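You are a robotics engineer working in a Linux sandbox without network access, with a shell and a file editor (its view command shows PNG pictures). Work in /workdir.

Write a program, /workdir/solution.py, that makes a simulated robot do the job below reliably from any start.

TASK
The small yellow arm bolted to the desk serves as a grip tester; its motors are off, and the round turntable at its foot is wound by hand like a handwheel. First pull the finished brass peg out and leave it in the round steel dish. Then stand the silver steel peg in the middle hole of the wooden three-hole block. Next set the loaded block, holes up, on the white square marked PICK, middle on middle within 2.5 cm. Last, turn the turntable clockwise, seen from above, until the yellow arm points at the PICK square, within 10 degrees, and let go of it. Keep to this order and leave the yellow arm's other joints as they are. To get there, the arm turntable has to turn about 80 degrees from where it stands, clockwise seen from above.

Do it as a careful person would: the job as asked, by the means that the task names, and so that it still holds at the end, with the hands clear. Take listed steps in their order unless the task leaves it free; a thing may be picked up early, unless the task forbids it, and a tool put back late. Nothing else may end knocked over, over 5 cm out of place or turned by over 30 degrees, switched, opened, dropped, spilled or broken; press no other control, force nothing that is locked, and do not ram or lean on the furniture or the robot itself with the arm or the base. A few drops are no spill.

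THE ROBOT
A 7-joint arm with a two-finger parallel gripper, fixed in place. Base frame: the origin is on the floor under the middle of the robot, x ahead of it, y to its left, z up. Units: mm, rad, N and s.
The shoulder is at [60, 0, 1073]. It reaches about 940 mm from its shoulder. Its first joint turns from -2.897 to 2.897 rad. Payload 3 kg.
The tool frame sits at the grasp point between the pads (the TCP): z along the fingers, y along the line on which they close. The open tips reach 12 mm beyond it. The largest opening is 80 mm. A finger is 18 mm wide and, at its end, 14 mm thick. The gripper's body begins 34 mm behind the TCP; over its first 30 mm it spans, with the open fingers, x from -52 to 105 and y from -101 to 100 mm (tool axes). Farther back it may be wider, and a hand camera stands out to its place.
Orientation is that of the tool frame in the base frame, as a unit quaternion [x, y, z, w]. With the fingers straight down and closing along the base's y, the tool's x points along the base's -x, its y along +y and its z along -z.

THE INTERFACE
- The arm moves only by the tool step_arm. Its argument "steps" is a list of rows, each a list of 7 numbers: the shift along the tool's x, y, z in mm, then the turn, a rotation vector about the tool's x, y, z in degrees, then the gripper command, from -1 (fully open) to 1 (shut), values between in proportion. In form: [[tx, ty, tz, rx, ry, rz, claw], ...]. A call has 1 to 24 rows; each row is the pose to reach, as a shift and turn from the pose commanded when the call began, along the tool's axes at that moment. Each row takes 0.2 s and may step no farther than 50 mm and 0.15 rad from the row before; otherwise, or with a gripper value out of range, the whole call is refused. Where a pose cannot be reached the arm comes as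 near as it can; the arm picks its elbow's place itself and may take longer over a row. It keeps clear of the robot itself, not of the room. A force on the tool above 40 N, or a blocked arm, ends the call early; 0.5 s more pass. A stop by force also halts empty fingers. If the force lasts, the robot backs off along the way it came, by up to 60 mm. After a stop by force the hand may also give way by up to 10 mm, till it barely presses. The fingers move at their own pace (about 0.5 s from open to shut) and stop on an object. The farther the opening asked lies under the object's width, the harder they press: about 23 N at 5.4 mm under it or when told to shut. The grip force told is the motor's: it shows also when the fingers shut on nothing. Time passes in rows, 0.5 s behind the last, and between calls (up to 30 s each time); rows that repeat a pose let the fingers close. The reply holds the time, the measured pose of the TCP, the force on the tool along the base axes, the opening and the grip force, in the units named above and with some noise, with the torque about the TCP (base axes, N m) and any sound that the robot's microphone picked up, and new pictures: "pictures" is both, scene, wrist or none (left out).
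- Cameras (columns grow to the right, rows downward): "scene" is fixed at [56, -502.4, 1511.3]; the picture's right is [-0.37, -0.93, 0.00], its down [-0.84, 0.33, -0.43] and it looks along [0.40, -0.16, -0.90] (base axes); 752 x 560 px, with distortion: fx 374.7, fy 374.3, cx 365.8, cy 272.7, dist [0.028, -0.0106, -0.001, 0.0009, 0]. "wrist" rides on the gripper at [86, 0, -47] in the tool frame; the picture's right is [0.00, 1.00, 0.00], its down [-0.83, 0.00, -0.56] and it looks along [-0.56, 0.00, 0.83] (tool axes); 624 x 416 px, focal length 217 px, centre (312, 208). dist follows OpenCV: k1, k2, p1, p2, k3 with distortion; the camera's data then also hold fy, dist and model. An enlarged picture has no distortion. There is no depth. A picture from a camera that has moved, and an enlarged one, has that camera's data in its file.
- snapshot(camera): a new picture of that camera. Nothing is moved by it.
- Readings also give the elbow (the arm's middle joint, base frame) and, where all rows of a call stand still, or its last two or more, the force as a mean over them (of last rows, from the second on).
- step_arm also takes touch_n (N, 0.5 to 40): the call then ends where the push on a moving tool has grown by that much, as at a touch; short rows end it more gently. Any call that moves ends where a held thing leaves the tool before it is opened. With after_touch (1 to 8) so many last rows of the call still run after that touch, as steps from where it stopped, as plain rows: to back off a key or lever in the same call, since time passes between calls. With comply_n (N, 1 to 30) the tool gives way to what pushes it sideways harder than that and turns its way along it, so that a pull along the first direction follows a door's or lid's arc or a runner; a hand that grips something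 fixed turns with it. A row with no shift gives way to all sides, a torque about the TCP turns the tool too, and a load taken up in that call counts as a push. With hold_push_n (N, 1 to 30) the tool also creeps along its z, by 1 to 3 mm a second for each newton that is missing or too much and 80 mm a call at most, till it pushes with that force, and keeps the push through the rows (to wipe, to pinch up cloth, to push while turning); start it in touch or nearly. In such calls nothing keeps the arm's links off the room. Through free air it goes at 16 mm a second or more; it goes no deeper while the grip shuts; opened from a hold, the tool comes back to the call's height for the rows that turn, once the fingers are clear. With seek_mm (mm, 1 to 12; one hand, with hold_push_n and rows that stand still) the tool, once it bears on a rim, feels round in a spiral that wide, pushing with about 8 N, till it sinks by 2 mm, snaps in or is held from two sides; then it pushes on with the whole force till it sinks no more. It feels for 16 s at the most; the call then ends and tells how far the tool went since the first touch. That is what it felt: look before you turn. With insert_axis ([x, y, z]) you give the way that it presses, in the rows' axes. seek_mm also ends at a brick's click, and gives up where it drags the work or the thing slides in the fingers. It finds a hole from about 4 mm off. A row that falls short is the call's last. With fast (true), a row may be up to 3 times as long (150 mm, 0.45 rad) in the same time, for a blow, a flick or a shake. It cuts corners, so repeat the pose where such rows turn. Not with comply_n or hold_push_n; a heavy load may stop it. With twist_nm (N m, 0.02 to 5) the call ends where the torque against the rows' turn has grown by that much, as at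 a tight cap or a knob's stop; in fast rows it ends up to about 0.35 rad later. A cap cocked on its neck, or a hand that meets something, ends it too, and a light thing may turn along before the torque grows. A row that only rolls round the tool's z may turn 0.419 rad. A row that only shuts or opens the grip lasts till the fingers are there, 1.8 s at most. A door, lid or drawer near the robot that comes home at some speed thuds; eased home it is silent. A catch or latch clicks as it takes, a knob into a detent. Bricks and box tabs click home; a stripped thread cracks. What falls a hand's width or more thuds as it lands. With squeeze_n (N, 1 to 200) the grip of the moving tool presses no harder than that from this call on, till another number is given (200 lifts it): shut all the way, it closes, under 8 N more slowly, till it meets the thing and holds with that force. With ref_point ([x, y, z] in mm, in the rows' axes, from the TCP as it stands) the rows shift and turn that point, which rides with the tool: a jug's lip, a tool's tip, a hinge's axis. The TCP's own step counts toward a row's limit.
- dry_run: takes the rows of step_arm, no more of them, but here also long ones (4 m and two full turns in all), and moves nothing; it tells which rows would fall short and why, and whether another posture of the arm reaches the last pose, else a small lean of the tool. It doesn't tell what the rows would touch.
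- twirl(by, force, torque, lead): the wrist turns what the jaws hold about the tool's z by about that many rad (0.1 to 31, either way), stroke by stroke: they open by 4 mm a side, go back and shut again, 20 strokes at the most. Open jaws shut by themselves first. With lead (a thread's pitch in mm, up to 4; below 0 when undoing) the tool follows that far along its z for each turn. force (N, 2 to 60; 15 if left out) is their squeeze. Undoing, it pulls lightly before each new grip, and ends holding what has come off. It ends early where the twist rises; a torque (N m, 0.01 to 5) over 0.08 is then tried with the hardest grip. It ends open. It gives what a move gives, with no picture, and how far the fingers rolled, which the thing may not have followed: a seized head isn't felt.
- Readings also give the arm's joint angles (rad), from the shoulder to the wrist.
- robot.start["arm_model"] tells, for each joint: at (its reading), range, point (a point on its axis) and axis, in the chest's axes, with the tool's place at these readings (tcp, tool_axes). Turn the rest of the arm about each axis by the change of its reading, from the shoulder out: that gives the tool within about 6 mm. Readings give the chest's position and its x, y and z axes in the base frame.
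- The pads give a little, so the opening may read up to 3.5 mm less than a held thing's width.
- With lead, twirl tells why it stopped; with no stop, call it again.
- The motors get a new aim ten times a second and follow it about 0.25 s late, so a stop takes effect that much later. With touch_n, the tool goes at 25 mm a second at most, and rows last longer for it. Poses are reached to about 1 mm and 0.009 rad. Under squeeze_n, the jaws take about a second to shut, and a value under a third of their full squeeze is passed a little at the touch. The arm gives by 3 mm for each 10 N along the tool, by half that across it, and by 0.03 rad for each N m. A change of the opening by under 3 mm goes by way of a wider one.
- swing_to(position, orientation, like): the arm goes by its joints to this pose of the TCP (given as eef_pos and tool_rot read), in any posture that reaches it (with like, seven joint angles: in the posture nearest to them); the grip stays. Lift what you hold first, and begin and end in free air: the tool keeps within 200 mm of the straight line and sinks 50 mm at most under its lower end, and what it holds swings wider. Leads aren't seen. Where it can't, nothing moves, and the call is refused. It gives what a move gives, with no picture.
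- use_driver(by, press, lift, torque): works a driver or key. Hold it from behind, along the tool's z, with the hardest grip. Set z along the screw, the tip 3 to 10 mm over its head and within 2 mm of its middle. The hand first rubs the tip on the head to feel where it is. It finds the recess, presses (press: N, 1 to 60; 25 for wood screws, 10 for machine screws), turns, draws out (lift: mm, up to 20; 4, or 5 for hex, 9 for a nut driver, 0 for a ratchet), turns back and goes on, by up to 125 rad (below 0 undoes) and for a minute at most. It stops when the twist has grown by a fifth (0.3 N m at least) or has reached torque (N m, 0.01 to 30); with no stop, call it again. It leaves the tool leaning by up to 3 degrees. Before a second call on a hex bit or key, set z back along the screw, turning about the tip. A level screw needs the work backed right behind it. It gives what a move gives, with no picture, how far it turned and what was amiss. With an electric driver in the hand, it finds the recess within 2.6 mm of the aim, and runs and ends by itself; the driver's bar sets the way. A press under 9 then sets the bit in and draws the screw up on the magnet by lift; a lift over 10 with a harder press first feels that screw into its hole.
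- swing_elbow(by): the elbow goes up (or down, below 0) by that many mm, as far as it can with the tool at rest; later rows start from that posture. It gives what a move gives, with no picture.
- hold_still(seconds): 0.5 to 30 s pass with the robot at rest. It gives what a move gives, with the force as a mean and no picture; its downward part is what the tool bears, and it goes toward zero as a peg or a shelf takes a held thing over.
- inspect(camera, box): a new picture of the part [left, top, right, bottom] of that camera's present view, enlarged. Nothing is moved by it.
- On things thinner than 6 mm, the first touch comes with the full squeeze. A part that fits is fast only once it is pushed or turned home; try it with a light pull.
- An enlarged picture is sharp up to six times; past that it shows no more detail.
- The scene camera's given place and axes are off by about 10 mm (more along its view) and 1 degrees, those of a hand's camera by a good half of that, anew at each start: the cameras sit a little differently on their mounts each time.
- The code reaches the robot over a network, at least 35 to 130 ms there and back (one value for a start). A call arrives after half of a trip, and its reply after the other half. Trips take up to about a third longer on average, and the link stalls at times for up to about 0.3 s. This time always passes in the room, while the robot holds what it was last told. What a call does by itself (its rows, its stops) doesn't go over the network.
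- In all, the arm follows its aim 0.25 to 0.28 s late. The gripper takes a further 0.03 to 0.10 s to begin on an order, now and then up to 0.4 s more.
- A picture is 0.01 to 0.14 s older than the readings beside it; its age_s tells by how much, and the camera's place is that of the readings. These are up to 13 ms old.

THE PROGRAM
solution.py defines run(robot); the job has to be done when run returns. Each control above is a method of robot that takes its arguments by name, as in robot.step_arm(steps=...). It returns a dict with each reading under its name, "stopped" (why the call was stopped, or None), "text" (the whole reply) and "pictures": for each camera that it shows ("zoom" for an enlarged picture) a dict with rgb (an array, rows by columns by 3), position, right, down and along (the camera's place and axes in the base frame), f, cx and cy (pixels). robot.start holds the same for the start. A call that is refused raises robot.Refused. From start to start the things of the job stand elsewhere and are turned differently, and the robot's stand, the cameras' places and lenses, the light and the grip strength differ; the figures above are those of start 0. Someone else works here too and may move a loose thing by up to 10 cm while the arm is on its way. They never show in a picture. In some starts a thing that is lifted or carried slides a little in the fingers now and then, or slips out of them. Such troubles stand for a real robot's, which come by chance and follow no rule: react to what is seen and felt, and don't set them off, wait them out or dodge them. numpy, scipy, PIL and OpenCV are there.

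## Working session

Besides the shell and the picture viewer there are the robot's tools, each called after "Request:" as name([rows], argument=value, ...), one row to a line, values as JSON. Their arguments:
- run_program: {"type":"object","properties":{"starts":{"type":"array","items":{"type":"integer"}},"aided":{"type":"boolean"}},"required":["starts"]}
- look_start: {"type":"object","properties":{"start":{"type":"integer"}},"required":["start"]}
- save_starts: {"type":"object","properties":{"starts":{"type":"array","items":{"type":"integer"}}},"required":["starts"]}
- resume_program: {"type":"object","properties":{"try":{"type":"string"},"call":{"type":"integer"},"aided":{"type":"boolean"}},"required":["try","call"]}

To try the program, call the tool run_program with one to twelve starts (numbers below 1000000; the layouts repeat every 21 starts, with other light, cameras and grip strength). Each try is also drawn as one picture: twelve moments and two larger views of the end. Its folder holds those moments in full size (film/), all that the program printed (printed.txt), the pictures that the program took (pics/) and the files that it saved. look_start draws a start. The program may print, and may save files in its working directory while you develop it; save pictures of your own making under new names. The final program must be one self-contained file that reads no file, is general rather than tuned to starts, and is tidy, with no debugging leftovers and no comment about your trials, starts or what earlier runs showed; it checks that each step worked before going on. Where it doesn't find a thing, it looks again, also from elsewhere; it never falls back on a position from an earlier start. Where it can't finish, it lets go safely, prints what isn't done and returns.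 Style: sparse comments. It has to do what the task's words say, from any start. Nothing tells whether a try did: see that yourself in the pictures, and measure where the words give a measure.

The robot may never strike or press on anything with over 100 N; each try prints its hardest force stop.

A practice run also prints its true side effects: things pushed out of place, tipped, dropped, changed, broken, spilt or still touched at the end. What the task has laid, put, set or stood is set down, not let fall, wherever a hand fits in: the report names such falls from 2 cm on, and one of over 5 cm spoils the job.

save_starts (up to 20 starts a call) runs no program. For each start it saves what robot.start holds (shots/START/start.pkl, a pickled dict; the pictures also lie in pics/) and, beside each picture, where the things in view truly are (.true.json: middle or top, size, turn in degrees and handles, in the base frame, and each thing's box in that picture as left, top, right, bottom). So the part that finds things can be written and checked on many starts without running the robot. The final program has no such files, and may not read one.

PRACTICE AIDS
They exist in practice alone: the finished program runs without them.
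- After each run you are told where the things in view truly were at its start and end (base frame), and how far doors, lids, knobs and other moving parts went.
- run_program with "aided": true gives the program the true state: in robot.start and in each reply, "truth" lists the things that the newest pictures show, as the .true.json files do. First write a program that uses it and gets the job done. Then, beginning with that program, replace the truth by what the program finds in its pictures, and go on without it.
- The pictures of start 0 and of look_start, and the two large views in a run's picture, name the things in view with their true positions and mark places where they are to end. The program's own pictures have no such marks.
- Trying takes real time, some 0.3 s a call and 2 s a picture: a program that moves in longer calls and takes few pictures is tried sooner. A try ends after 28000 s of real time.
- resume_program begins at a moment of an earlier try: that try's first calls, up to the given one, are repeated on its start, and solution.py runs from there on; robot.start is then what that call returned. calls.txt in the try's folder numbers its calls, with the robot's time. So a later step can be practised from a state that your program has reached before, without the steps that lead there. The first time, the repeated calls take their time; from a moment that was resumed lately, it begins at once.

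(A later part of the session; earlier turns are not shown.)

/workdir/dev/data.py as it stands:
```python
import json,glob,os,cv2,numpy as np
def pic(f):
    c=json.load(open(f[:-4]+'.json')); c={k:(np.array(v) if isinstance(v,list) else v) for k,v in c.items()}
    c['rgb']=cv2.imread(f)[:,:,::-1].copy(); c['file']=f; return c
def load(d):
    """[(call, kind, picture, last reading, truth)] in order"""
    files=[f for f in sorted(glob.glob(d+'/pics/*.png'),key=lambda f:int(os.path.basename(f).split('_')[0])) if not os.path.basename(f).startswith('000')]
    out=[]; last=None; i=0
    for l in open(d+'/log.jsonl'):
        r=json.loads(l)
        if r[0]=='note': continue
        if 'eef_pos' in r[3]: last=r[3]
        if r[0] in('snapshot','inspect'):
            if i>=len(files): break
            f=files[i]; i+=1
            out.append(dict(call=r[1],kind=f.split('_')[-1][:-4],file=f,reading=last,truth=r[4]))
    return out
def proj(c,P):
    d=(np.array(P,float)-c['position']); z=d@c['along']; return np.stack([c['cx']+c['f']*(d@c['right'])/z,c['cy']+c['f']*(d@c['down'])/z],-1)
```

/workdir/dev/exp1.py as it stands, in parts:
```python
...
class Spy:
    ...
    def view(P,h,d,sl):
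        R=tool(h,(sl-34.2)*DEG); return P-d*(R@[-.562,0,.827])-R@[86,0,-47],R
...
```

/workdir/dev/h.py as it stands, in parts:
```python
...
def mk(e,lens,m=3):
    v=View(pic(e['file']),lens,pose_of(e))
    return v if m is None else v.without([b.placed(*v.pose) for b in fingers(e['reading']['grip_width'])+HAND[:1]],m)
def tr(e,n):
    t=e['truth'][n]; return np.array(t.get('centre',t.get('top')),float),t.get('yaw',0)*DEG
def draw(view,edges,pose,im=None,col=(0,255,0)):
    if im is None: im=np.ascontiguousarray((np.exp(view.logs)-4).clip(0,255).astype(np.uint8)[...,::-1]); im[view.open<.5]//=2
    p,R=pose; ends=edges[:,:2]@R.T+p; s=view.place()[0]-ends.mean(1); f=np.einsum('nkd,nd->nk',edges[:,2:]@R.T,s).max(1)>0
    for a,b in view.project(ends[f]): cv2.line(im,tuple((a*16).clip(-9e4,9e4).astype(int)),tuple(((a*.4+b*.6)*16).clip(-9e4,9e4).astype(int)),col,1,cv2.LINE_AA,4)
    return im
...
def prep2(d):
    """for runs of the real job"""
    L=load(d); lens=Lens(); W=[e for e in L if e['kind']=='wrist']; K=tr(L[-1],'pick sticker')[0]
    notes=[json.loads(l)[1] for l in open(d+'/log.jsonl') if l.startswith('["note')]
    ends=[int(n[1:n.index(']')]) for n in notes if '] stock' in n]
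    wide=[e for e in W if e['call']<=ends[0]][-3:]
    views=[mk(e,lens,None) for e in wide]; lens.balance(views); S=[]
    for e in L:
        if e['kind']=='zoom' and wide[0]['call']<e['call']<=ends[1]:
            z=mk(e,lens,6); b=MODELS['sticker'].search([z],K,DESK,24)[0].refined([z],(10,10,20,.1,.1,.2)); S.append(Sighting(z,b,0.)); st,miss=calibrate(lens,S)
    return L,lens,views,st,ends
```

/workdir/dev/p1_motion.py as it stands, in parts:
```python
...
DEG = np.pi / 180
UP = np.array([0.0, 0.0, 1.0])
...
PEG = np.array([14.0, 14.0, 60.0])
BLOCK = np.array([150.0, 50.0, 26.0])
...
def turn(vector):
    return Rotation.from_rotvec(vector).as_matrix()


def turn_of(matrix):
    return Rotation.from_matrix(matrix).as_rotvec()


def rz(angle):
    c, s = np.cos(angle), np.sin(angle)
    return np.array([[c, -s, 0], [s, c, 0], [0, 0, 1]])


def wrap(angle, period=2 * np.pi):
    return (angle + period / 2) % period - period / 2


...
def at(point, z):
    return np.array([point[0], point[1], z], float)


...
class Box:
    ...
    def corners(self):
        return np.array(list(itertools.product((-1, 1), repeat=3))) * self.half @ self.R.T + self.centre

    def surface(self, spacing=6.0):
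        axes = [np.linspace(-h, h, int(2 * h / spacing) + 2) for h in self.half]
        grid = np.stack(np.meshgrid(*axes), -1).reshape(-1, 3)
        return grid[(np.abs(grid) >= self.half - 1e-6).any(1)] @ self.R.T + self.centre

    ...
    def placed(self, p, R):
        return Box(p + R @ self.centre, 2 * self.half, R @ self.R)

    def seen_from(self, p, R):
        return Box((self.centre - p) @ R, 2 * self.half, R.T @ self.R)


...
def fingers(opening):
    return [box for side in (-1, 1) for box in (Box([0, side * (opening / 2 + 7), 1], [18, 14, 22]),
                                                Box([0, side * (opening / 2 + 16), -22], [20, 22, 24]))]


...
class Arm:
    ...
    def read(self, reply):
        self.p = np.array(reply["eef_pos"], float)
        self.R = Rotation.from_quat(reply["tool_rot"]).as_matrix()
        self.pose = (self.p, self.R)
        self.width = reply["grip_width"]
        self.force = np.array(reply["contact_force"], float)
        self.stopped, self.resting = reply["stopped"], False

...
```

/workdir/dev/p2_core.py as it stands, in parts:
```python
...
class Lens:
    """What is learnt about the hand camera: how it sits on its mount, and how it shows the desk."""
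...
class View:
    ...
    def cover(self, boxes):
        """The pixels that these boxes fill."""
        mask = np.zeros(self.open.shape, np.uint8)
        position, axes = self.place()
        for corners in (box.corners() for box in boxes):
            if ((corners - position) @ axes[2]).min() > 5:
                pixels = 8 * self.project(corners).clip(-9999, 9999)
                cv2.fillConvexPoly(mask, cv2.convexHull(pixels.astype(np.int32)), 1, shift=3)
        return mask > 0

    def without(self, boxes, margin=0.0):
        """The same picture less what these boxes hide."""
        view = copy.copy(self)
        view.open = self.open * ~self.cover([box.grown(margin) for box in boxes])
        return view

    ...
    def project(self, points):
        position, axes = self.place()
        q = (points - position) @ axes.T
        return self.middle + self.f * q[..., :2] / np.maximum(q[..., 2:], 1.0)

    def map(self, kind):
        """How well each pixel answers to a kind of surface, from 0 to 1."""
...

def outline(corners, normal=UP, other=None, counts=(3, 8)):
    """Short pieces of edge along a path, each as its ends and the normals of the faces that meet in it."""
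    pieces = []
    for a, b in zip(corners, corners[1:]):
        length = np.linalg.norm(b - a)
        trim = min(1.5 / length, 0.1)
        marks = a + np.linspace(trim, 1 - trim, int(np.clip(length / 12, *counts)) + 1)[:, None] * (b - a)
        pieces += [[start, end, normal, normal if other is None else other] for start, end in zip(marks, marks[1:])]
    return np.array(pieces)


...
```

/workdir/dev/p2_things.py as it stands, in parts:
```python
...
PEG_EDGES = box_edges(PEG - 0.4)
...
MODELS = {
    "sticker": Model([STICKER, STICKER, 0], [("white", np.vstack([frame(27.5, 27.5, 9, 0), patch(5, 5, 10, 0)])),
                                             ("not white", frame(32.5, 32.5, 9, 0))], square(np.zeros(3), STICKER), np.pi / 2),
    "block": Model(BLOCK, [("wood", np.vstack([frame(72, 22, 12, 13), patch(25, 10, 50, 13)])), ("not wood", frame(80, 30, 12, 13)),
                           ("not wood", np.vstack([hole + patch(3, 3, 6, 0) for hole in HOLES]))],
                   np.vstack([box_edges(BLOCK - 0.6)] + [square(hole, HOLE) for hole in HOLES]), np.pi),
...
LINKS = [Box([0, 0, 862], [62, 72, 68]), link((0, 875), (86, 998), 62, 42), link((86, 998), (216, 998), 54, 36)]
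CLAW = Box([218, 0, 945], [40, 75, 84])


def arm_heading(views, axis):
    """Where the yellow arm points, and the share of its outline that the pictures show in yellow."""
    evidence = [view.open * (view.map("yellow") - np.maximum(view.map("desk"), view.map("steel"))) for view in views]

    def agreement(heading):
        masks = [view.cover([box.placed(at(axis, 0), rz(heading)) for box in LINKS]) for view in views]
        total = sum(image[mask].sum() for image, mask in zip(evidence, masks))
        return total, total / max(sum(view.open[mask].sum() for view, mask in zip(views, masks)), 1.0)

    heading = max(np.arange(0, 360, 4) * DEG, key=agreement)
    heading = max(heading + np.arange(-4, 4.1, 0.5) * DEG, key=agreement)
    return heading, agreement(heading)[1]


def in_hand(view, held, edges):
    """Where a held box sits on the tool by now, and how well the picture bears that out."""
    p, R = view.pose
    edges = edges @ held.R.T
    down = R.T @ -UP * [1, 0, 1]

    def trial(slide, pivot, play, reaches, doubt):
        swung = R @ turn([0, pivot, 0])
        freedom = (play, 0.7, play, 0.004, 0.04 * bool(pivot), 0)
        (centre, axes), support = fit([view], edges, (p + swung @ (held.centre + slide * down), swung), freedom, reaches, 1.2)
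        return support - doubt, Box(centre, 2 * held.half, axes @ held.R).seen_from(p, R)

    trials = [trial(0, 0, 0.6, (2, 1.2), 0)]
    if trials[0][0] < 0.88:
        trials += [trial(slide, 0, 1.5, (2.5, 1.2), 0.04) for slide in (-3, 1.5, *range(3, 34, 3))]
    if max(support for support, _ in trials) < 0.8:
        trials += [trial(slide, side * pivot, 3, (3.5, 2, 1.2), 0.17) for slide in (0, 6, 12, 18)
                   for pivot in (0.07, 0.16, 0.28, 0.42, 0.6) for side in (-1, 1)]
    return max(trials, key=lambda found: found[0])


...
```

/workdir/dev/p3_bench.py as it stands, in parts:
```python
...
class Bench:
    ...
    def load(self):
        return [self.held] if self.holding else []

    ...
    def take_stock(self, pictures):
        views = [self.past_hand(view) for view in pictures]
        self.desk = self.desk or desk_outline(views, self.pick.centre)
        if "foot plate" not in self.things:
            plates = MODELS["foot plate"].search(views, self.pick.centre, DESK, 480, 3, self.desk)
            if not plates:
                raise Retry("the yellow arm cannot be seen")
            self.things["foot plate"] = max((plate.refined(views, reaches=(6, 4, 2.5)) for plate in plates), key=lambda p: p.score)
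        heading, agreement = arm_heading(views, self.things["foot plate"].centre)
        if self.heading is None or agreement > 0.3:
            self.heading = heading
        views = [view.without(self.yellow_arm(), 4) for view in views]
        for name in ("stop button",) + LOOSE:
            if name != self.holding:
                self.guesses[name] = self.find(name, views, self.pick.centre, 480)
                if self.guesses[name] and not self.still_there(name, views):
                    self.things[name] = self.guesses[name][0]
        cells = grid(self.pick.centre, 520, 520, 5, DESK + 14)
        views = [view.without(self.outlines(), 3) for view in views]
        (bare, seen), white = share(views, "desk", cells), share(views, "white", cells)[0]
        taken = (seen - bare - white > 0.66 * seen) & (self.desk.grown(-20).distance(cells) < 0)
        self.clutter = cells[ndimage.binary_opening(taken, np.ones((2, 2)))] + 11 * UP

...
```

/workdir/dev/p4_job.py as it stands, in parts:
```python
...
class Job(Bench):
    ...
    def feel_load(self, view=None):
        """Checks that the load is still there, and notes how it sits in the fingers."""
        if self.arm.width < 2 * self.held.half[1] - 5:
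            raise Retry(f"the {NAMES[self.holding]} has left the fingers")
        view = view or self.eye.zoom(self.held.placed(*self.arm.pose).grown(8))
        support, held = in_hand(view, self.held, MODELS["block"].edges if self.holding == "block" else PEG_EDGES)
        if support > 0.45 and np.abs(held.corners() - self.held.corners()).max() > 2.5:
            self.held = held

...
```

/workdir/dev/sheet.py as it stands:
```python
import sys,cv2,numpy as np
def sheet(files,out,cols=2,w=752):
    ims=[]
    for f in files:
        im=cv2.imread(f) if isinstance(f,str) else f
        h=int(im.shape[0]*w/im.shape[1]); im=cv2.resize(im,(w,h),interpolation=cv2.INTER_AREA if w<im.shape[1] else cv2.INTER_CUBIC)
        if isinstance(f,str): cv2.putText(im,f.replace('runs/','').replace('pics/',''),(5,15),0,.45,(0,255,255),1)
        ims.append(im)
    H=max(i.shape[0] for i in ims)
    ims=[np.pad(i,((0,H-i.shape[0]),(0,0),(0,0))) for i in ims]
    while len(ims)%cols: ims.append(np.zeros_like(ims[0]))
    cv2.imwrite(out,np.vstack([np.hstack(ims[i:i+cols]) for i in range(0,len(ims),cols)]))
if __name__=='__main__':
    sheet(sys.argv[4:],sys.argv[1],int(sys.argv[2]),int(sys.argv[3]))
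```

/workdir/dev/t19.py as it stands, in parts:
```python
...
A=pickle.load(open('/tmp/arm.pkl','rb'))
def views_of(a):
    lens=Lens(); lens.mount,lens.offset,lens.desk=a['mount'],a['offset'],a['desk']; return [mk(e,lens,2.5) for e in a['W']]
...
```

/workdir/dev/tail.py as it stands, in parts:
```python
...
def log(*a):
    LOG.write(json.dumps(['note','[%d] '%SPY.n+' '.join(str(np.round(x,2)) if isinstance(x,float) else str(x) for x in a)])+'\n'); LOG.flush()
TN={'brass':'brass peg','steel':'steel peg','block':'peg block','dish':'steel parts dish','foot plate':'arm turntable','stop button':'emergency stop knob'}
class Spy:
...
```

```bash
cd /workdir; python3 - <<'E'
import re
s=open('dev/p2_things.py').read()
old=s[s.index('CLAW = Box'):s.index('def in_hand')]
new='''CLAW = Box([218, 0, 945], [40, 75, 84])
SIDE_PLATES = [Box(box.centre + [0, side * (box.half[1] - 2), 0], [2 * box.half[0] - 6, 4, 2 * box.half[2] - 6], box.R)
               for box in LINKS for side in (-1, 1)]


def arm_heading(views, axis):
    """Where the yellow arm points, and the share of its side plates that the pictures show in yellow."""
    def agreement(heading):
        plates = [box.placed(at(axis, 0), rz(heading)) for box in SIDE_PLATES]
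        masks = [view.cover(plates) & (view.open > 0) for view in views]
        yellow = sum(view.map("yellow")[mask].sum() for view, mask in zip(views, masks))
        area = sum(mask.sum() for mask in masks)
        return yellow - 0.3 * area, yellow / max(area, 1)

    heading = max(np.arange(0, 360, 4) * DEG, key=agreement)
    heading = max(heading + np.arange(-4, 4.1, 0.5) * DEG, key=agreement)
    return heading, agreement(heading)[1]


'''
s=s.replace(old,new); open('dev/p2_things.py','w').write(s)
E
cat dev/t19.py | head -30; cat > dev/t21.py <<'E'
exec(open('dev/t19.py').read().split("if __name__")[0])
for k,a in A.items():
    vs=views_of(a); t=time.time(); h,g=arm_heading(vs,a['axis']); print(k[0][5:],k[1],len(vs),a['theta'],'%.1f %.2f %.1fs'%(wrap(h-a['heading'])/DEG,g,time.time()-t))
E
python3 dev/t21.py
```

```text
exec(open('dev/h.py').read())
import pickle
A=pickle.load(open('/tmp/arm.pkl','rb'))
def views_of(a):
    lens=Lens(); lens.mount,lens.offset,lens.desk=a['mount'],a['offset'],a['desk']; return [mk(e,lens,2.5) for e in a['W']]
if __name__=='__main__':
  ims=[]
  for k in [('runs/013_start24',19),('runs/013_start24',171),('runs/013_start37',221)]:
    a=A[k]
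    for v in views_of(a):
        m=v.cover([b.placed(at(a['axis'],0),rz(a['heading'])) for b in LINKS])
        im=np.ascontiguousarray((np.exp(v.logs)-4).clip(0,255).astype(np.uint8)[...,::-1])
        ys,xs=np.nonzero(m); cx,cy=int(np.clip(xs.mean(),120,504)),int(np.clip(ys.mean(),90,326)) 
        cs,_=cv2.findContours(cv2.resize(m.astype(np.uint8),None,fx=3,fy=3,interpolation=0),cv2.RETR_LIST,1)
        im=cv2.resize(im,None,fx=3,fy=3,interpolation=cv2.INTER_CUBIC); cv2.drawContours(im,cs,-1,(0,255,0),1)
        ims.append(im[3*(cy-90):3*(cy+90),3*(cx-120):3*(cx+120)])
  sheet(ims,'/tmp/a.png',3,600)
012_start4 17 3 80.0 1.0 0.46 0.7s
012_start4 96 3 80.0 1.0 0.46 0.7s
012_start4 125 3 80.0 2.0 0.51 0.5s
012_start4 188 3 80.0 1.5 0.44 0.6s
012_start5 17 3 80.0 1.5 0.47 0.6s
012_start5 161 3 80.0 1.0 0.45 0.6s
012_start5 182 3 80.0 2.0 0.50 0.9s
012_start5 201 3 80.0 1.5 0.45 0.8s
012_start5 241 3 3.2 -0.2 0.38 0.6s
012_start8 18 3 80.0 1.5 0.50 0.7s
012_start8 184 3 4.8 -0.8 0.40 0.9s
013_start21 20 3 80.0 1.5 0.51 0.9s
013_start21 100 2 80.0 1.5 0.52 0.5s
013_start21 121 3 80.0 2.0 0.51 0.5s
013_start21 140 3 80.0 2.0 0.53 0.6s
013_start21 160 3 80.0 1.5 0.51 0.7s
013_start21 180 3 80.0 1.5 0.50 0.5s
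013_start21 201 3 80.0 1.5 0.50 0.6s
013_start21 220 3 80.0 1.5 0.52 0.5s
013_start21 240 3 80.0 1.5 0.51 0.5s
013_start21 260 3 80.0 1.5 0.49 0.6s
013_start21 281 3 80.0 2.0 0.50 0.5s
013_start21 300 3 80.0 2.0 0.53 0.4s
013_start21 320 3 80.0 1.5 0.52 0.5s
013_start21 340 3 80.0 1.5 0.51 0.5s
013_start21 361 3 80.0 2.0 0.50 0.5s
013_start21 380 3 80.0 1.5 0.51 0.7s
013_start21 400 3 80.0 1.5 0.52 0.7s
013_start23 20 3 80.0 1.5 0.49 0.7s
013_start23 180 3 1.8 -0.3 0.39 0.7s
013_start24 19 3 80.0 1.5 0.47 0.7s
013_start24 171 3 0.8 -0.3 0.41 0.7s
013_start27 20 3 80.0 1.0 0.51 0.7s
013_start27 174 3 2.7 -0.2 0.41 0.7s
013_start34 19 3 80.0 1.5 0.50 0.7s
013_start34 131 3 80.0 1.5 0.53 0.7s
013_start34 181 3 80.0 1.5 0.51 0.7s
013_start34 198 3 80.0 1.5 0.50 0.7s
013_start34 217 3 80.0 1.5 0.50 0.5s
013_start34 285 3 1.2 -0.7 0.39 0.5s
013_start37 19 3 80.0 1.3 0.48 0.6s
013_start37 136 3 80.0 1.3 0.50 0.5s
013_start37 187 3 80.0 1.3 0.50 0.6s
013_start37 221 3 1.2 -0.4 0.34 0.5s
```

```bash
cd /workdir; sed -i 's/agreement > 0.3:/agreement > 0.25:/' dev/p3_bench.py
cat > dev/t22.py <<'E'
exec(open('dev/h.py').read())
import pickle
if not os.path.exists('/tmp/heldb.pkl'):
    out={}
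    for d in sys.argv[1:]:
        L,lens,views,st,_=prep2(d)
        notes=[json.loads(l)[1] for l in open(d+'/log.jsonl') if l.startswith('["note')]
        calls={int(n[1:n.index(']')]) for n in notes if '  held' in n}
        for e in L:
            if e['call'] in calls and e['kind']=='zoom' and e['reading']['grip_width']>40:
                out[e['file']]=dict(e=e,mount=lens.mount,offset=lens.offset,desk=lens.desk)
    pickle.dump(out,open('/tmp/heldb.pkl','wb'))
H=pickle.load(open('/tmp/heldb.pkl','rb')); ims=[]
for f,h in H.items():
    e=h['e']; lens=Lens(); lens.mount,lens.offset,lens.desk=h['mount'],h['offset'],h['desk']; v=mk(e,lens,None); p,R=v.pose
    c,yaw=tr(e,'peg block'); t=e['truth']['peg block']
    held=Box(c,BLOCK,rz(yaw)).seen_from(p,R); held.centre[1]=0
    s0,b0=in_hand(v,held,MODELS['block'].edges)
    peg=Box(held.centre+held.R@[0,0,23],PEG,held.R)
    v2=v.without([b.placed(p,R) for b in fingers(e['reading']['grip_width'])+[peg]],2.5)
    t0=time.time(); s1,b1=in_hand(v2,held,MODELS['block'].edges)
    print(f[5:16],f[-12:-9],held.centre,t['tilt'],'| %.2f'%s0,b0.centre-held.centre,turn_of(b0.R@held.R.T)[1]/DEG,'| %.2f'%s1,b1.centre-held.centre,'%.1f'%(turn_of(b1.R@held.R.T)[1]/DEG),'%.1fs'%(time.time()-t0))
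    b=b1.placed(p,R); ims.append(draw(v2,MODELS['block'].edges,(b.centre,b.R)))
sheet(ims[:12],'/tmp/a.png',3,600)
E
python3 dev/t22.py runs/013_start{23,24,27,34,37} runs/012_start{4,5,8}
```

```text
013_start23 150 [44.51  0.    3.97] 0 | 0.39 [-0.02 -0.24  1.11] -3.038845197653328e-17 | 0.33 [ 0.07 -0.14  0.99] 0.0 3.7s
013_start23 155 [44.8  0.   4.3] 0 | 0.41 [-0.25 -0.05  0.81] 1.7316943737100727e-21 | 0.33 [-0.24  0.05  0.8 ] 0.0 3.2s
013_start24 140 [44.11  0.    4.18] 0 | 0.48 [-0.36 -0.58  0.61] 5.4984710282159984e-18 | 1.00 [-0.36 -0.52  0.87] -0.0 0.0s
013_start24 145 [44.61  0.    4.37] 0 | 0.45 [-0.55 -0.43  0.76] 8.527969412844048e-18 | 0.93 [ 0.83 -0.78  1.37] 0.0 0.0s
013_start27 144 [42.31  0.    4.64] 0 | 0.40 [1.74 0.23 0.72] 7.21355733042027e-18 | 0.32 [1.75 0.3  0.71] -0.0 4.3s
013_start27 149 [41.9   0.    3.84] 0 | 0.35 [ 0.13 -0.19  1.15] 8.797254729946801e-19 | 0.30 [-0.23  0.32  1.56] -0.0 3.8s
013_start34 171 [43.91  0.    4.11] 0 | 0.50 [-0.    0.36  0.78] 2.516580617748778e-17 | 1.00 [0.02 0.32 0.89] 0.0 0.0s
013_start34 176 [43.91  0.    4.81] 0 | 0.47 [0.24 0.33 0.42] -4.358263996608315e-18 | 1.00 [0.25 0.19 0.56] 0.0 0.1s
013_start34 267 [42.8   0.    3.31] 0 | 0.50 [0.27 0.53 0.8 ] 3.90384662486412e-18 | 0.98 [0.3  0.38 1.06] 0.0 0.1s
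013_start34 272 [43.    0.    3.58] 1 | 0.48 [0.22 0.7  0.3 ] -1.4991234236630726e-17 | 0.95 [0.26 0.43 0.44] -0.0 0.1s
013_start37 139 [43.77  0.    4.17] 0 | 0.45 [0.31 0.76 1.61] 5.901218311517452e-19 | 0.97 [0.29 0.56 1.36] 0.0 0.0s
013_start37 179 [51.98  0.    4.16] 0 | 0.44 [-0.19  0.09  1.31] -8.290903166724583e-18 | 1.00 [-0.37 -0.77 -0.06] -0.0 0.1s
013_start37 184 [51.81  0.    4.66] 1 | 0.47 [-0.23 -0.3   0.91] -3.996940219594607e-18 | 1.00 [-0.18 -0.11  1.12] 0.0 0.0s
012_start4/ 306 [51.11  0.    4.73] 0 | 0.56 [-0.2  -0.21  1.03] -5.887274471940668e-18 | 1.00 [-0.2  -0.12  1.21] 0.0 0.1s
012_start4/ 310 [51.35  0.    4.48] 0 | 0.55 [-0.63  0.27  1.12] -4.439460303693438e-17 | 1.00 [-0.62  0.19  1.17] 0.0 0.0s
012_start5/ 147 [60.92  0.    3.44] 0 | 0.40 [-0.2  -0.5   1.48] -5.547173240246416e-18 | 0.00 [-0.  0.  0.] -0.0 0.8s
012_start5/ 152 [60.3   0.    4.22] 0 | 0.43 [-0.02 -0.31  0.79] 8.94121003364406e-18 | 0.00 [-0.  0. -0.] 0.0 0.4s
012_start8/ 153 [37.4   0.    3.15] 0 | 0.51 [-0.49 -0.6   0.8 ] 4.59404839072255e-18 | 1.00 [-0.47 -0.42  1.09] -0.0 0.1s
012_start8/ 157 [37.9  0.   2.8] 0 | 0.40 [-0.5  -0.56  1.08] -6.005727077943373e-20 | 0.87 [ 0.6  -1.04  1.76] -0.0 0.6s
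```

View /tmp/a.png

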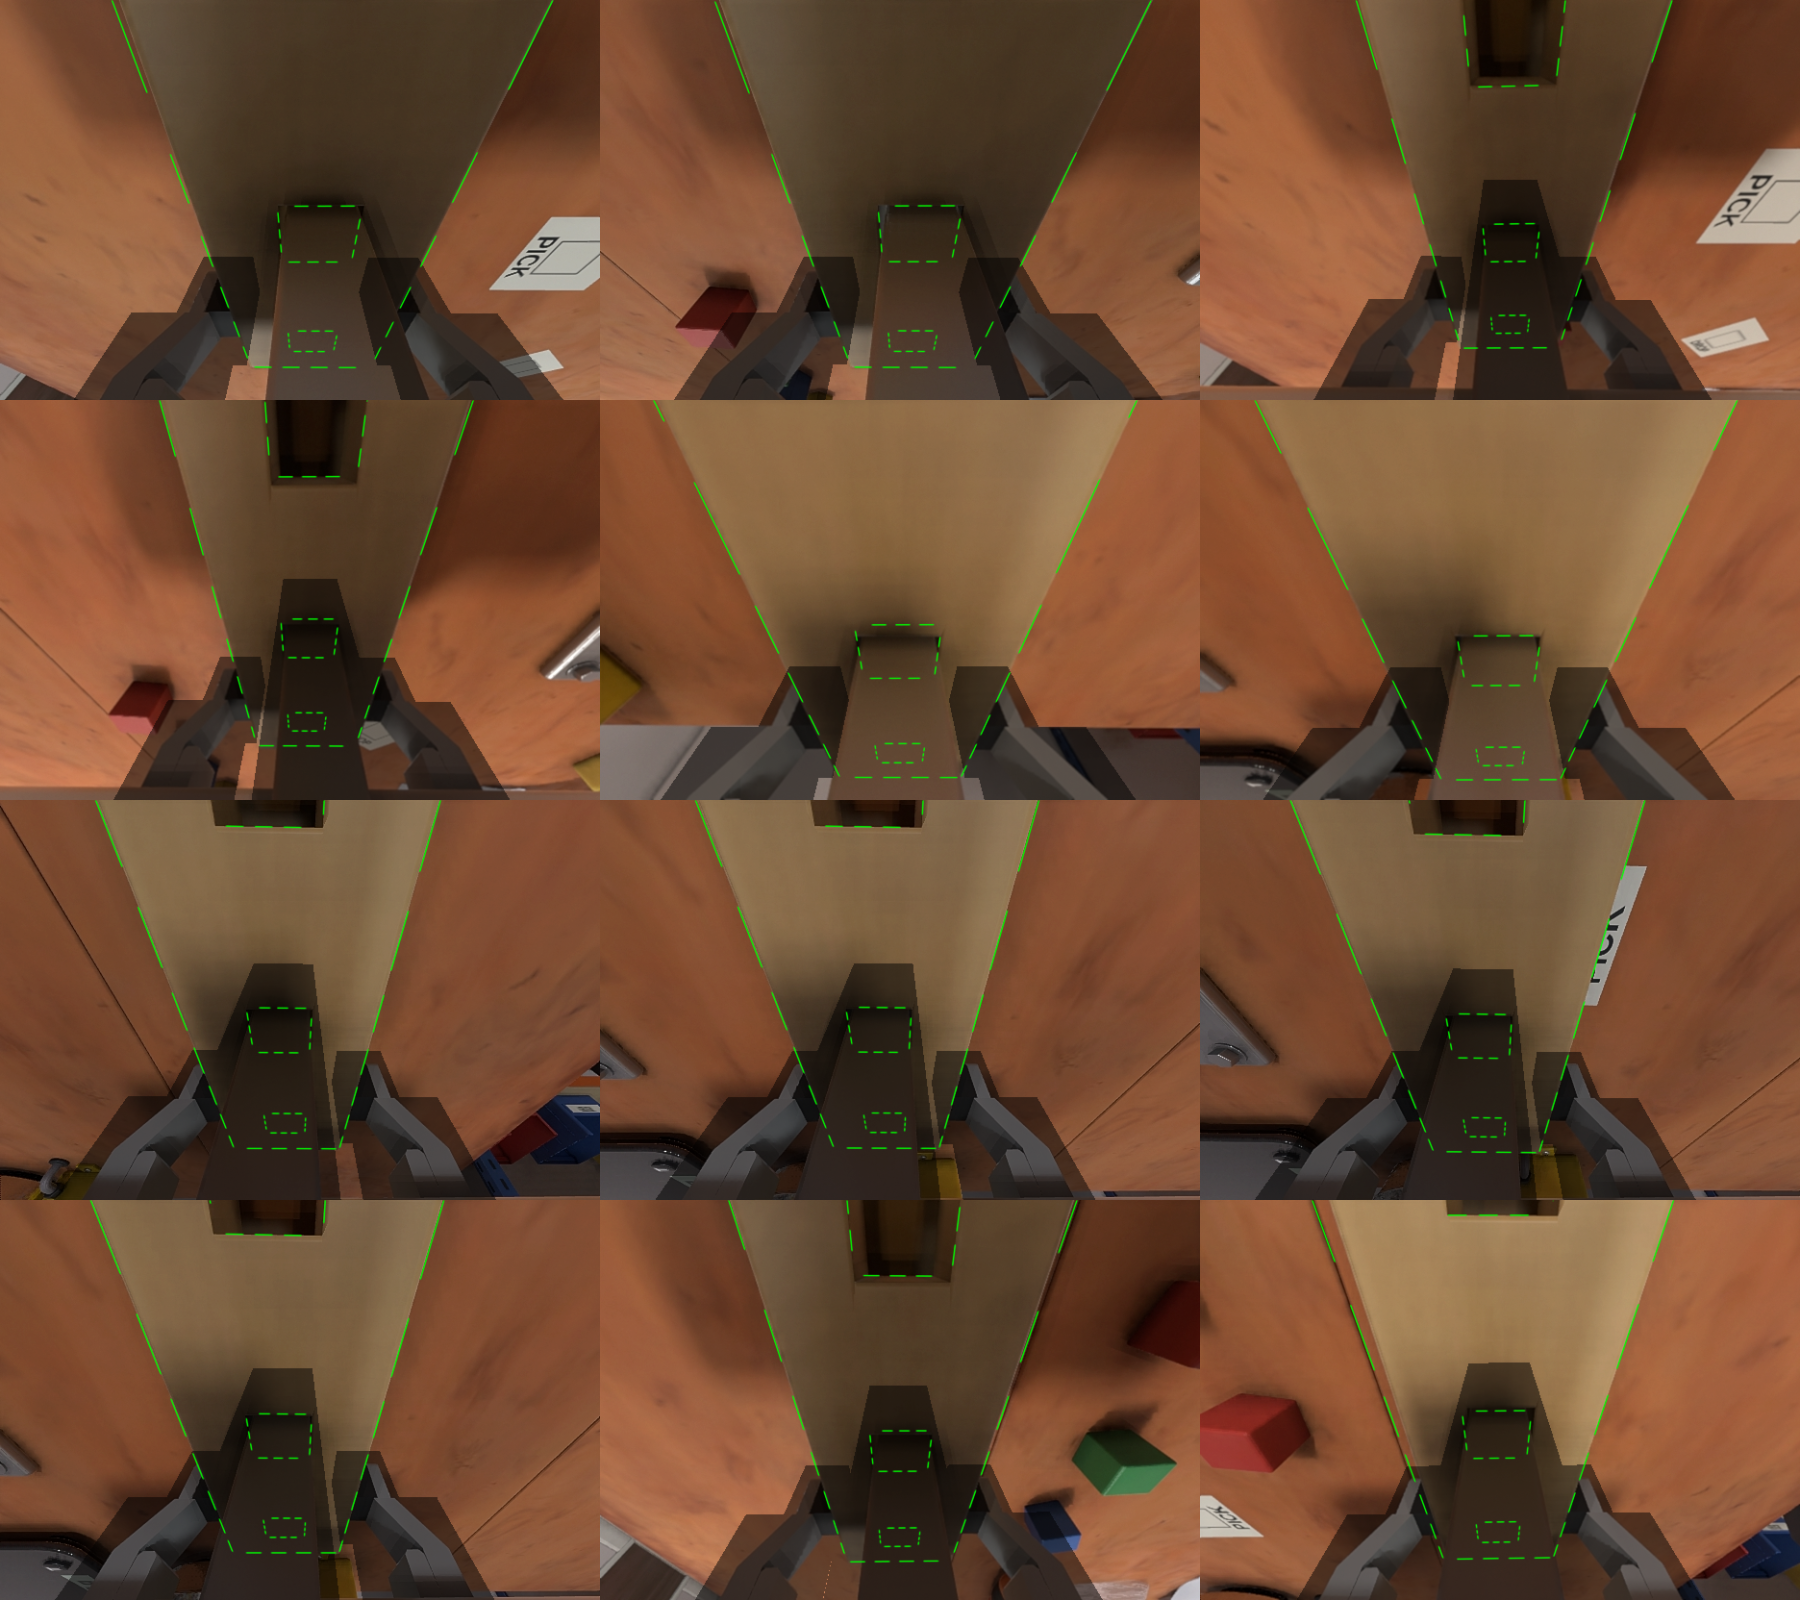

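```bash
cd /workdir; python3 - <<'E'
s=open('dev/p2_core.py').read()
old=s[s.index('        for corners in (box.corners() for box in boxes):'):s.index('        return mask > 0')]
new='''        for box in boxes:
            points = box.corners() if ((box.corners() - position) @ axes[2]).min() > 5 else box.surface()
            points = points[(points - position) @ axes[2] > 5]
            if len(points):
                pixels = 8 * self.project(points).clip(-9999, 9999)
                cv2.fillConvexPoly(mask, cv2.convexHull(pixels.astype(np.int32)), 1, shift=3)
'''
s=s.replace(old,new); open('dev/p2_core.py','w').write(s)
E
python3 dev/t22.py
```

```text
013_start23 150 [44.51  0.    3.97] 0 | 0.39 [-0.02 -0.24  1.11] -3.038845197653328e-17 | 0.00 [0. 0. 0.] 0.0 0.6s
013_start23 155 [44.8  0.   4.3] 0 | 0.41 [-0.25 -0.05  0.81] 1.7316943737100727e-21 | 0.00 [ 0. -0.  0.] 0.0 0.9s
013_start24 140 [44.11  0.    4.18] 0 | 0.48 [-0.36 -0.58  0.61] 5.4984710282159984e-18 | 1.00 [-0.36 -0.52  0.87] -0.0 0.0s
013_start24 145 [44.61  0.    4.37] 0 | 0.45 [-0.55 -0.43  0.76] 8.527969412844048e-18 | 0.93 [ 0.83 -0.78  1.37] 0.0 0.1s
013_start27 144 [42.31  0.    4.64] 0 | 0.40 [1.74 0.23 0.72] 7.21355733042027e-18 | 0.01 [ 0.02 -0.03 15.07] 0.0 0.8s
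013_start27 149 [41.9   0.    3.84] 0 | 0.35 [ 0.13 -0.19  1.15] 8.797254729946801e-19 | 0.02 [ 0.03  0.28 17.28] 0.0 1.1s
013_start34 171 [43.91  0.    4.11] 0 | 0.50 [-0.    0.36  0.78] 2.516580617748778e-17 | 1.00 [0.02 0.32 0.89] 0.0 0.0s
013_start34 176 [43.91  0.    4.81] 0 | 0.47 [0.24 0.33 0.42] -4.358263996608315e-18 | 1.00 [0.25 0.19 0.56] 0.0 0.0s
013_start34 267 [42.8   0.    3.31] 0 | 0.50 [0.27 0.53 0.8 ] 3.90384662486412e-18 | 0.98 [0.3  0.38 1.06] 0.0 0.0s
013_start34 272 [43.    0.    3.58] 1 | 0.48 [0.22 0.7  0.3 ] -1.4991234236630726e-17 | 0.95 [0.26 0.43 0.44] -0.0 0.0s
013_start37 139 [43.77  0.    4.17] 0 | 0.45 [0.31 0.76 1.61] 5.901218311517452e-19 | 0.97 [0.29 0.56 1.36] 0.0 0.0s
013_start37 179 [51.98  0.    4.16] 0 | 0.44 [-0.19  0.09  1.31] -8.290903166724583e-18 | 1.00 [-0.37 -0.77 -0.06] -0.0 0.1s
013_start37 184 [51.81  0.    4.66] 1 | 0.47 [-0.23 -0.3   0.91] -3.996940219594607e-18 | 1.00 [-0.18 -0.11  1.12] 0.0 0.0s
012_start4/ 306 [51.11  0.    4.73] 0 | 0.56 [-0.2  -0.21  1.03] -5.887274471940668e-18 | 1.00 [-0.2  -0.12  1.21] 0.0 0.1s
012_start4/ 310 [51.35  0.    4.48] 0 | 0.55 [-0.63  0.27  1.12] -4.439460303693438e-17 | 1.00 [-0.62  0.19  1.17] 0.0 0.1s
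012_start5/ 147 [60.92  0.    3.44] 0 | 0.40 [-0.2  -0.5   1.48] -5.547173240246416e-18 | 0.00 [-0.  0.  0.] -0.0 0.6s
012_start5/ 152 [60.3   0.    4.22] 0 | 0.43 [-0.02 -0.31  0.79] 8.94121003364406e-18 | 0.00 [-0.  0. -0.] 0.0 0.6s
012_start8/ 153 [37.4   0.    3.15] 0 | 0.51 [-0.49 -0.6   0.8 ] 4.59404839072255e-18 | 1.00 [-0.47 -0.42  1.09] -0.0 0.1s
012_start8/ 157 [37.9  0.   2.8] 0 | 0.40 [-0.5  -0.56  1.08] -6.005727077943373e-20 | 0.87 [ 0.6  -1.04  1.76] -0.0 0.7s
```

```bash
cd /workdir; sed -i 's/def outline(corners, normal=UP, other=None, counts=(3, 8)):/def outline(corners, normal=UP, other=None, counts=(3, 12)):/' dev/p2_core.py; python3 dev/t22.py | cut -c1-45,95-
```

```text
013_start23 150 [44.51  0.    3.97] 0 | 0.43 [ 4.14 -0.16  3.38] 10.0 2.1s
013_start23 155 [44.8  0.   4.3] 0 | 0.45 [-0 0.   -0.73 29.04] 0.0 2.1s
013_start24 140 [44.11  0.    4.18] 0 | 0.50  [-0.37 -0.5   0.95] 0.0 0.0s
013_start24 145 [44.61  0.    4.37] 0 | 0.48  [ 0.82 -0.75  1.57] 0.0 0.6s
013_start27 144 [42.31  0.    4.64] 0 | 0.43 .   0.33 0.68] 0.0 0.0s
013_start27 149 [41.9   0.    3.84] 0 | 0.41  [0.   0.33 1.62] -0.0 0.0s
013_start34 171 [43.91  0.    4.11] 0 | 0.53 0 [0.03 0.33 0.91] -0.0 0.0s
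013_start34 176 [43.91  0.    4.81] 0 | 0.50 .25 0.22 0.64] 0.0 0.0s
013_start34 267 [42.8   0.    3.31] 0 | 0.53 .3  0.42 0.94] 0.0 0.0s
013_start34 272 [43.    0.    3.58] 1 | 0.56 [0.26 0.43 0.42] 0.0 0.0s
013_start37 139 [43.77  0.    4.17] 0 | 0.53 .29 0.69 1.3 ] 0.0 0.0s
013_start37 179 [51.98  0.    4.16] 0 | 0.50 [-0.37 -0.8  -0.1 ] -0.0 0.0s
013_start37 184 [51.81  0.    4.66] 1 | 0.53 0 [-0.18 -0.15  1.08] 0.0 0.0s
012_start4/ 306 [51.11  0.    4.73] 0 | 0.60 [-0.18 -0.06  1.37] 0.0 0.1s
012_start4/ 310 [51.35  0.    4.48] 0 | 0.58  [-0.62  0.19  1.2 ] -0.0 0.0s
012_start5/ 147 [60.92  0.    3.44] 0 | 0.46  [ 0.04 -0.68  1.79] -0.0 0.4s
012_start5/ 152 [60.3   0.    4.22] 0 | 0.48 [-0.   -0.43  1.06] 0.0 0.3s
012_start8/ 153 [37.4   0.    3.15] 0 | 0.54 [-0.48 -0.46  1.17] -0.0 0.0s
012_start8/ 157 [37.9  0.   2.8] 0 | 0.41 [-00.56 -1.05  1.77] 0.0 0.0s
```

```bash
cd /workdir; sed -i 's/counts=(3, 12)/counts=(3, 8)/' dev/p2_core.py
python3 - <<'E'
s=open('dev/p2_things.py').read()
s=s.replace('''def in_hand(view, held, edges):
    """Where a held box sits on the tool by now, and how well the picture bears that out."""
    p, R = view.pose
    edges = edges @ held.R.T
''','''def rims_before_fingers(block):
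    """The parts of a held block's long upper edges that neither the fingers nor the peg hide."""
    rims = np.vstack([outline((BLOCK - 0.6) / 2 * [[-1, side, 1], [1, side, 1]], counts=(36, 36)) for side in (-1, 1)])
    return rims[rims[:, 0] @ block.R[0] + block.centre[0] > 16]


def in_hand(view, held, edges):
    """Where a held box sits on the tool by now, and how well the picture bears that out."""
    p, R = view.pose
    edges = edges @ held.R.T
''')
open('dev/p2_things.py','w').write(s)
s=open('dev/p4_job.py').read()
s=s.replace('MODELS["block"].edges if self.holding == "block" else PEG_EDGES','rims_before_fingers(self.held) if self.holding == "block" else PEG_EDGES')
open('dev/p4_job.py','w').write(s)
E
cat > dev/t23.py <<'E'
exec(open('dev/h.py').read())
import pickle
H=pickle.load(open('/tmp/heldb.pkl','rb'))
for f,h in H.items():
    e=h['e']; lens=Lens(); lens.mount,lens.offset,lens.desk=h['mount'],h['offset'],h['desk']; v=mk(e,lens,None); p,R=v.pose
    c,yaw=tr(e,'peg block'); true=Box(c,BLOCK,rz(yaw)).seen_from(p,R); true.centre[1]=0; down=R.T@-UP*[1,0,1]; out=[]; t0=time.time()
    for slide,piv in((0,0),(5,0),(12,0),(0,.08),(0,-.15),(6,.2)):
        T=turn([0,-piv,0]); prior=Box(T@true.centre-slide*down,BLOCK,T@true.R)
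        s,b=in_hand(v,prior,rims_before_fingers(prior)); d=b.centre-true.centre
        out.append('%5.1f %5.1f %3.0f %.2f'%(d[0],d[2],turn_of(b.R@true.R.T)[1]/DEG,s))
    print(f[9:16],f[-12:-9],' |'.join(out),'%.1fs'%(time.time()-t0))
E
python3 dev/t23.py
```

```text
start23 150   0.0   1.6  -0 0.89 |  0.1   1.6   0 0.85 |  0.0   1.6  -0 0.85 |  6.1   1.6  -0 0.74 |  0.6   1.6   0 0.73 |  4.7   1.6   0 0.74 11.7s
start23 155   0.0   1.2   0 0.91 |  0.0   1.2  -0 0.87 |  0.0   1.2   0 0.87 |  6.2   1.1   0 0.77 |  1.9   1.2   0 0.76 |  1.8   1.2   0 0.76 14.2s
start24 140  -0.0   1.0  -0 0.76 | -0.0   1.0   0 0.72 | -0.0   1.0  -0 0.72 |  3.3   1.1   0 0.62 | -0.3   1.0   0 0.62 | -0.8   1.2   0 0.63 26.4s
start24 145  -0.0   1.5   0 0.85 |  0.0   1.5   0 0.81 |  0.0   1.5   0 0.81 |  3.6   1.6   0 0.70 | -0.0   1.6   0 0.70 |  4.8   1.5   0 0.70 16.6s
start27 144   0.0   0.7   0 0.93 |  0.0   0.7  -0 0.89 |  0.0   0.7   0 0.89 |  6.7   0.7  -0 0.80 |  3.4   0.6  -0 0.79 |  5.1   0.7  -0 0.79 13.5s
start27 149   0.0   1.6   0 0.90 |  0.1   1.7  -0 0.86 |  0.0   1.7   0 0.86 |  6.3   1.7   0 0.79 |  3.1   1.7   0 0.79 |  3.8   1.7   0 0.78 13.9s
start34 171   0.0   0.9   0 1.00 |  0.0   0.9  -0 0.96 |  0.0   0.9   0 0.96 |  2.0   0.8  -0 0.83 | -0.5   0.8  -0 0.83 | -1.3   0.8  -0 0.83 14.4s
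start34 176   0.0   0.7  -0 0.95 |  0.1   0.6   0 0.94 |  0.0   0.6   0 0.94 |  6.6   0.6  -0 0.79 | -0.3   0.5  -0 0.78 |  5.1   0.8   0 0.80 16.6s
start34 267  -0.0   1.0  -0 0.94 | -0.0   1.0   0 0.91 | -0.0   1.0  -0 0.90 |  3.5   1.3   0 0.82 | -0.3   1.0  -0 0.80 |  2.3   1.3   0 0.81 15.6s
start34 272  -0.0   0.5  -0 0.94 | -0.0   0.6   0 0.93 | -0.0   0.6   0 0.93 |  6.2   0.8   0 0.82 | -0.2   0.4   0 0.81 |  4.8   0.8   0 0.81 13.7s
start37 139  -0.0   1.3  -0 0.96 | -0.0   1.4   0 0.92 | -0.0   1.4  -0 0.92 |  0.2   1.3  -0 0.78 |  0.6   1.5   0 0.79 | -0.7   1.4   0 0.80 14.6s
start37 179  -0.0  -0.1  -0 0.89 | -0.0   1.5  -0 0.94 | -0.0   1.5   0 0.94 |  0.2   1.5  -0 0.82 | -0.3   1.5  -0 0.81 |  0.3   1.5  -0 0.83 14.8s
start37 184  -0.0   1.2   0 0.92 |  0.0   1.2   0 0.89 |  0.0   1.2   0 0.89 | -1.4   1.1  -0 0.79 |  3.4   1.1  -0 0.80 |  0.1   1.1  -0 0.79 16.5s
start4/ 306   0.0   1.4  -0 0.96 |  0.0   1.4   0 0.92 |  0.0   1.4  -0 0.92 |  4.0   1.5   0 0.80 |  1.9   1.5   0 0.79 |  4.9   1.5   0 0.80 12.7s
start4/ 310  -0.0   1.2   0 0.83 | -0.0   1.2  -0 0.77 | -0.0   1.2  -0 0.77 |  6.2   1.8   1 0.82 |  3.4   1.6   1 0.74 |  4.7   1.8   1 0.78 18.9s
start5/ 147   0.0   1.5   0 0.81 |  0.0   1.6   0 0.77 |  0.0   1.6   0 0.77 |  3.1   1.5  -0 0.69 |  1.4   1.6  -1 0.70 |  1.9   1.5  -0 0.72 22.1s
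start5/ 152   0.0   0.9   0 0.93 |  0.0   0.9   0 0.90 | -0.0   0.9   0 0.90 |  6.4   0.9  -1 0.80 |  3.5   0.9  -1 0.80 |  1.9   0.9  -1 0.78 16.8s
start8/ 153  -0.0   1.3   0 0.94 | -0.0   1.2   0 0.90 | -0.0   1.3   0 0.90 |  6.0   1.3   0 0.80 |  1.5   1.4   0 0.80 |  1.8   1.3   0 0.79 18.6s
start8/ 157   0.0   2.0  -0 0.79 | -0.0   2.0   0 0.74 |  0.0   2.0   0 0.74 |  2.1   2.0   1 0.64 | -0.0   2.1   1 0.62 |  4.5   2.1   0 0.80 33.4s
```

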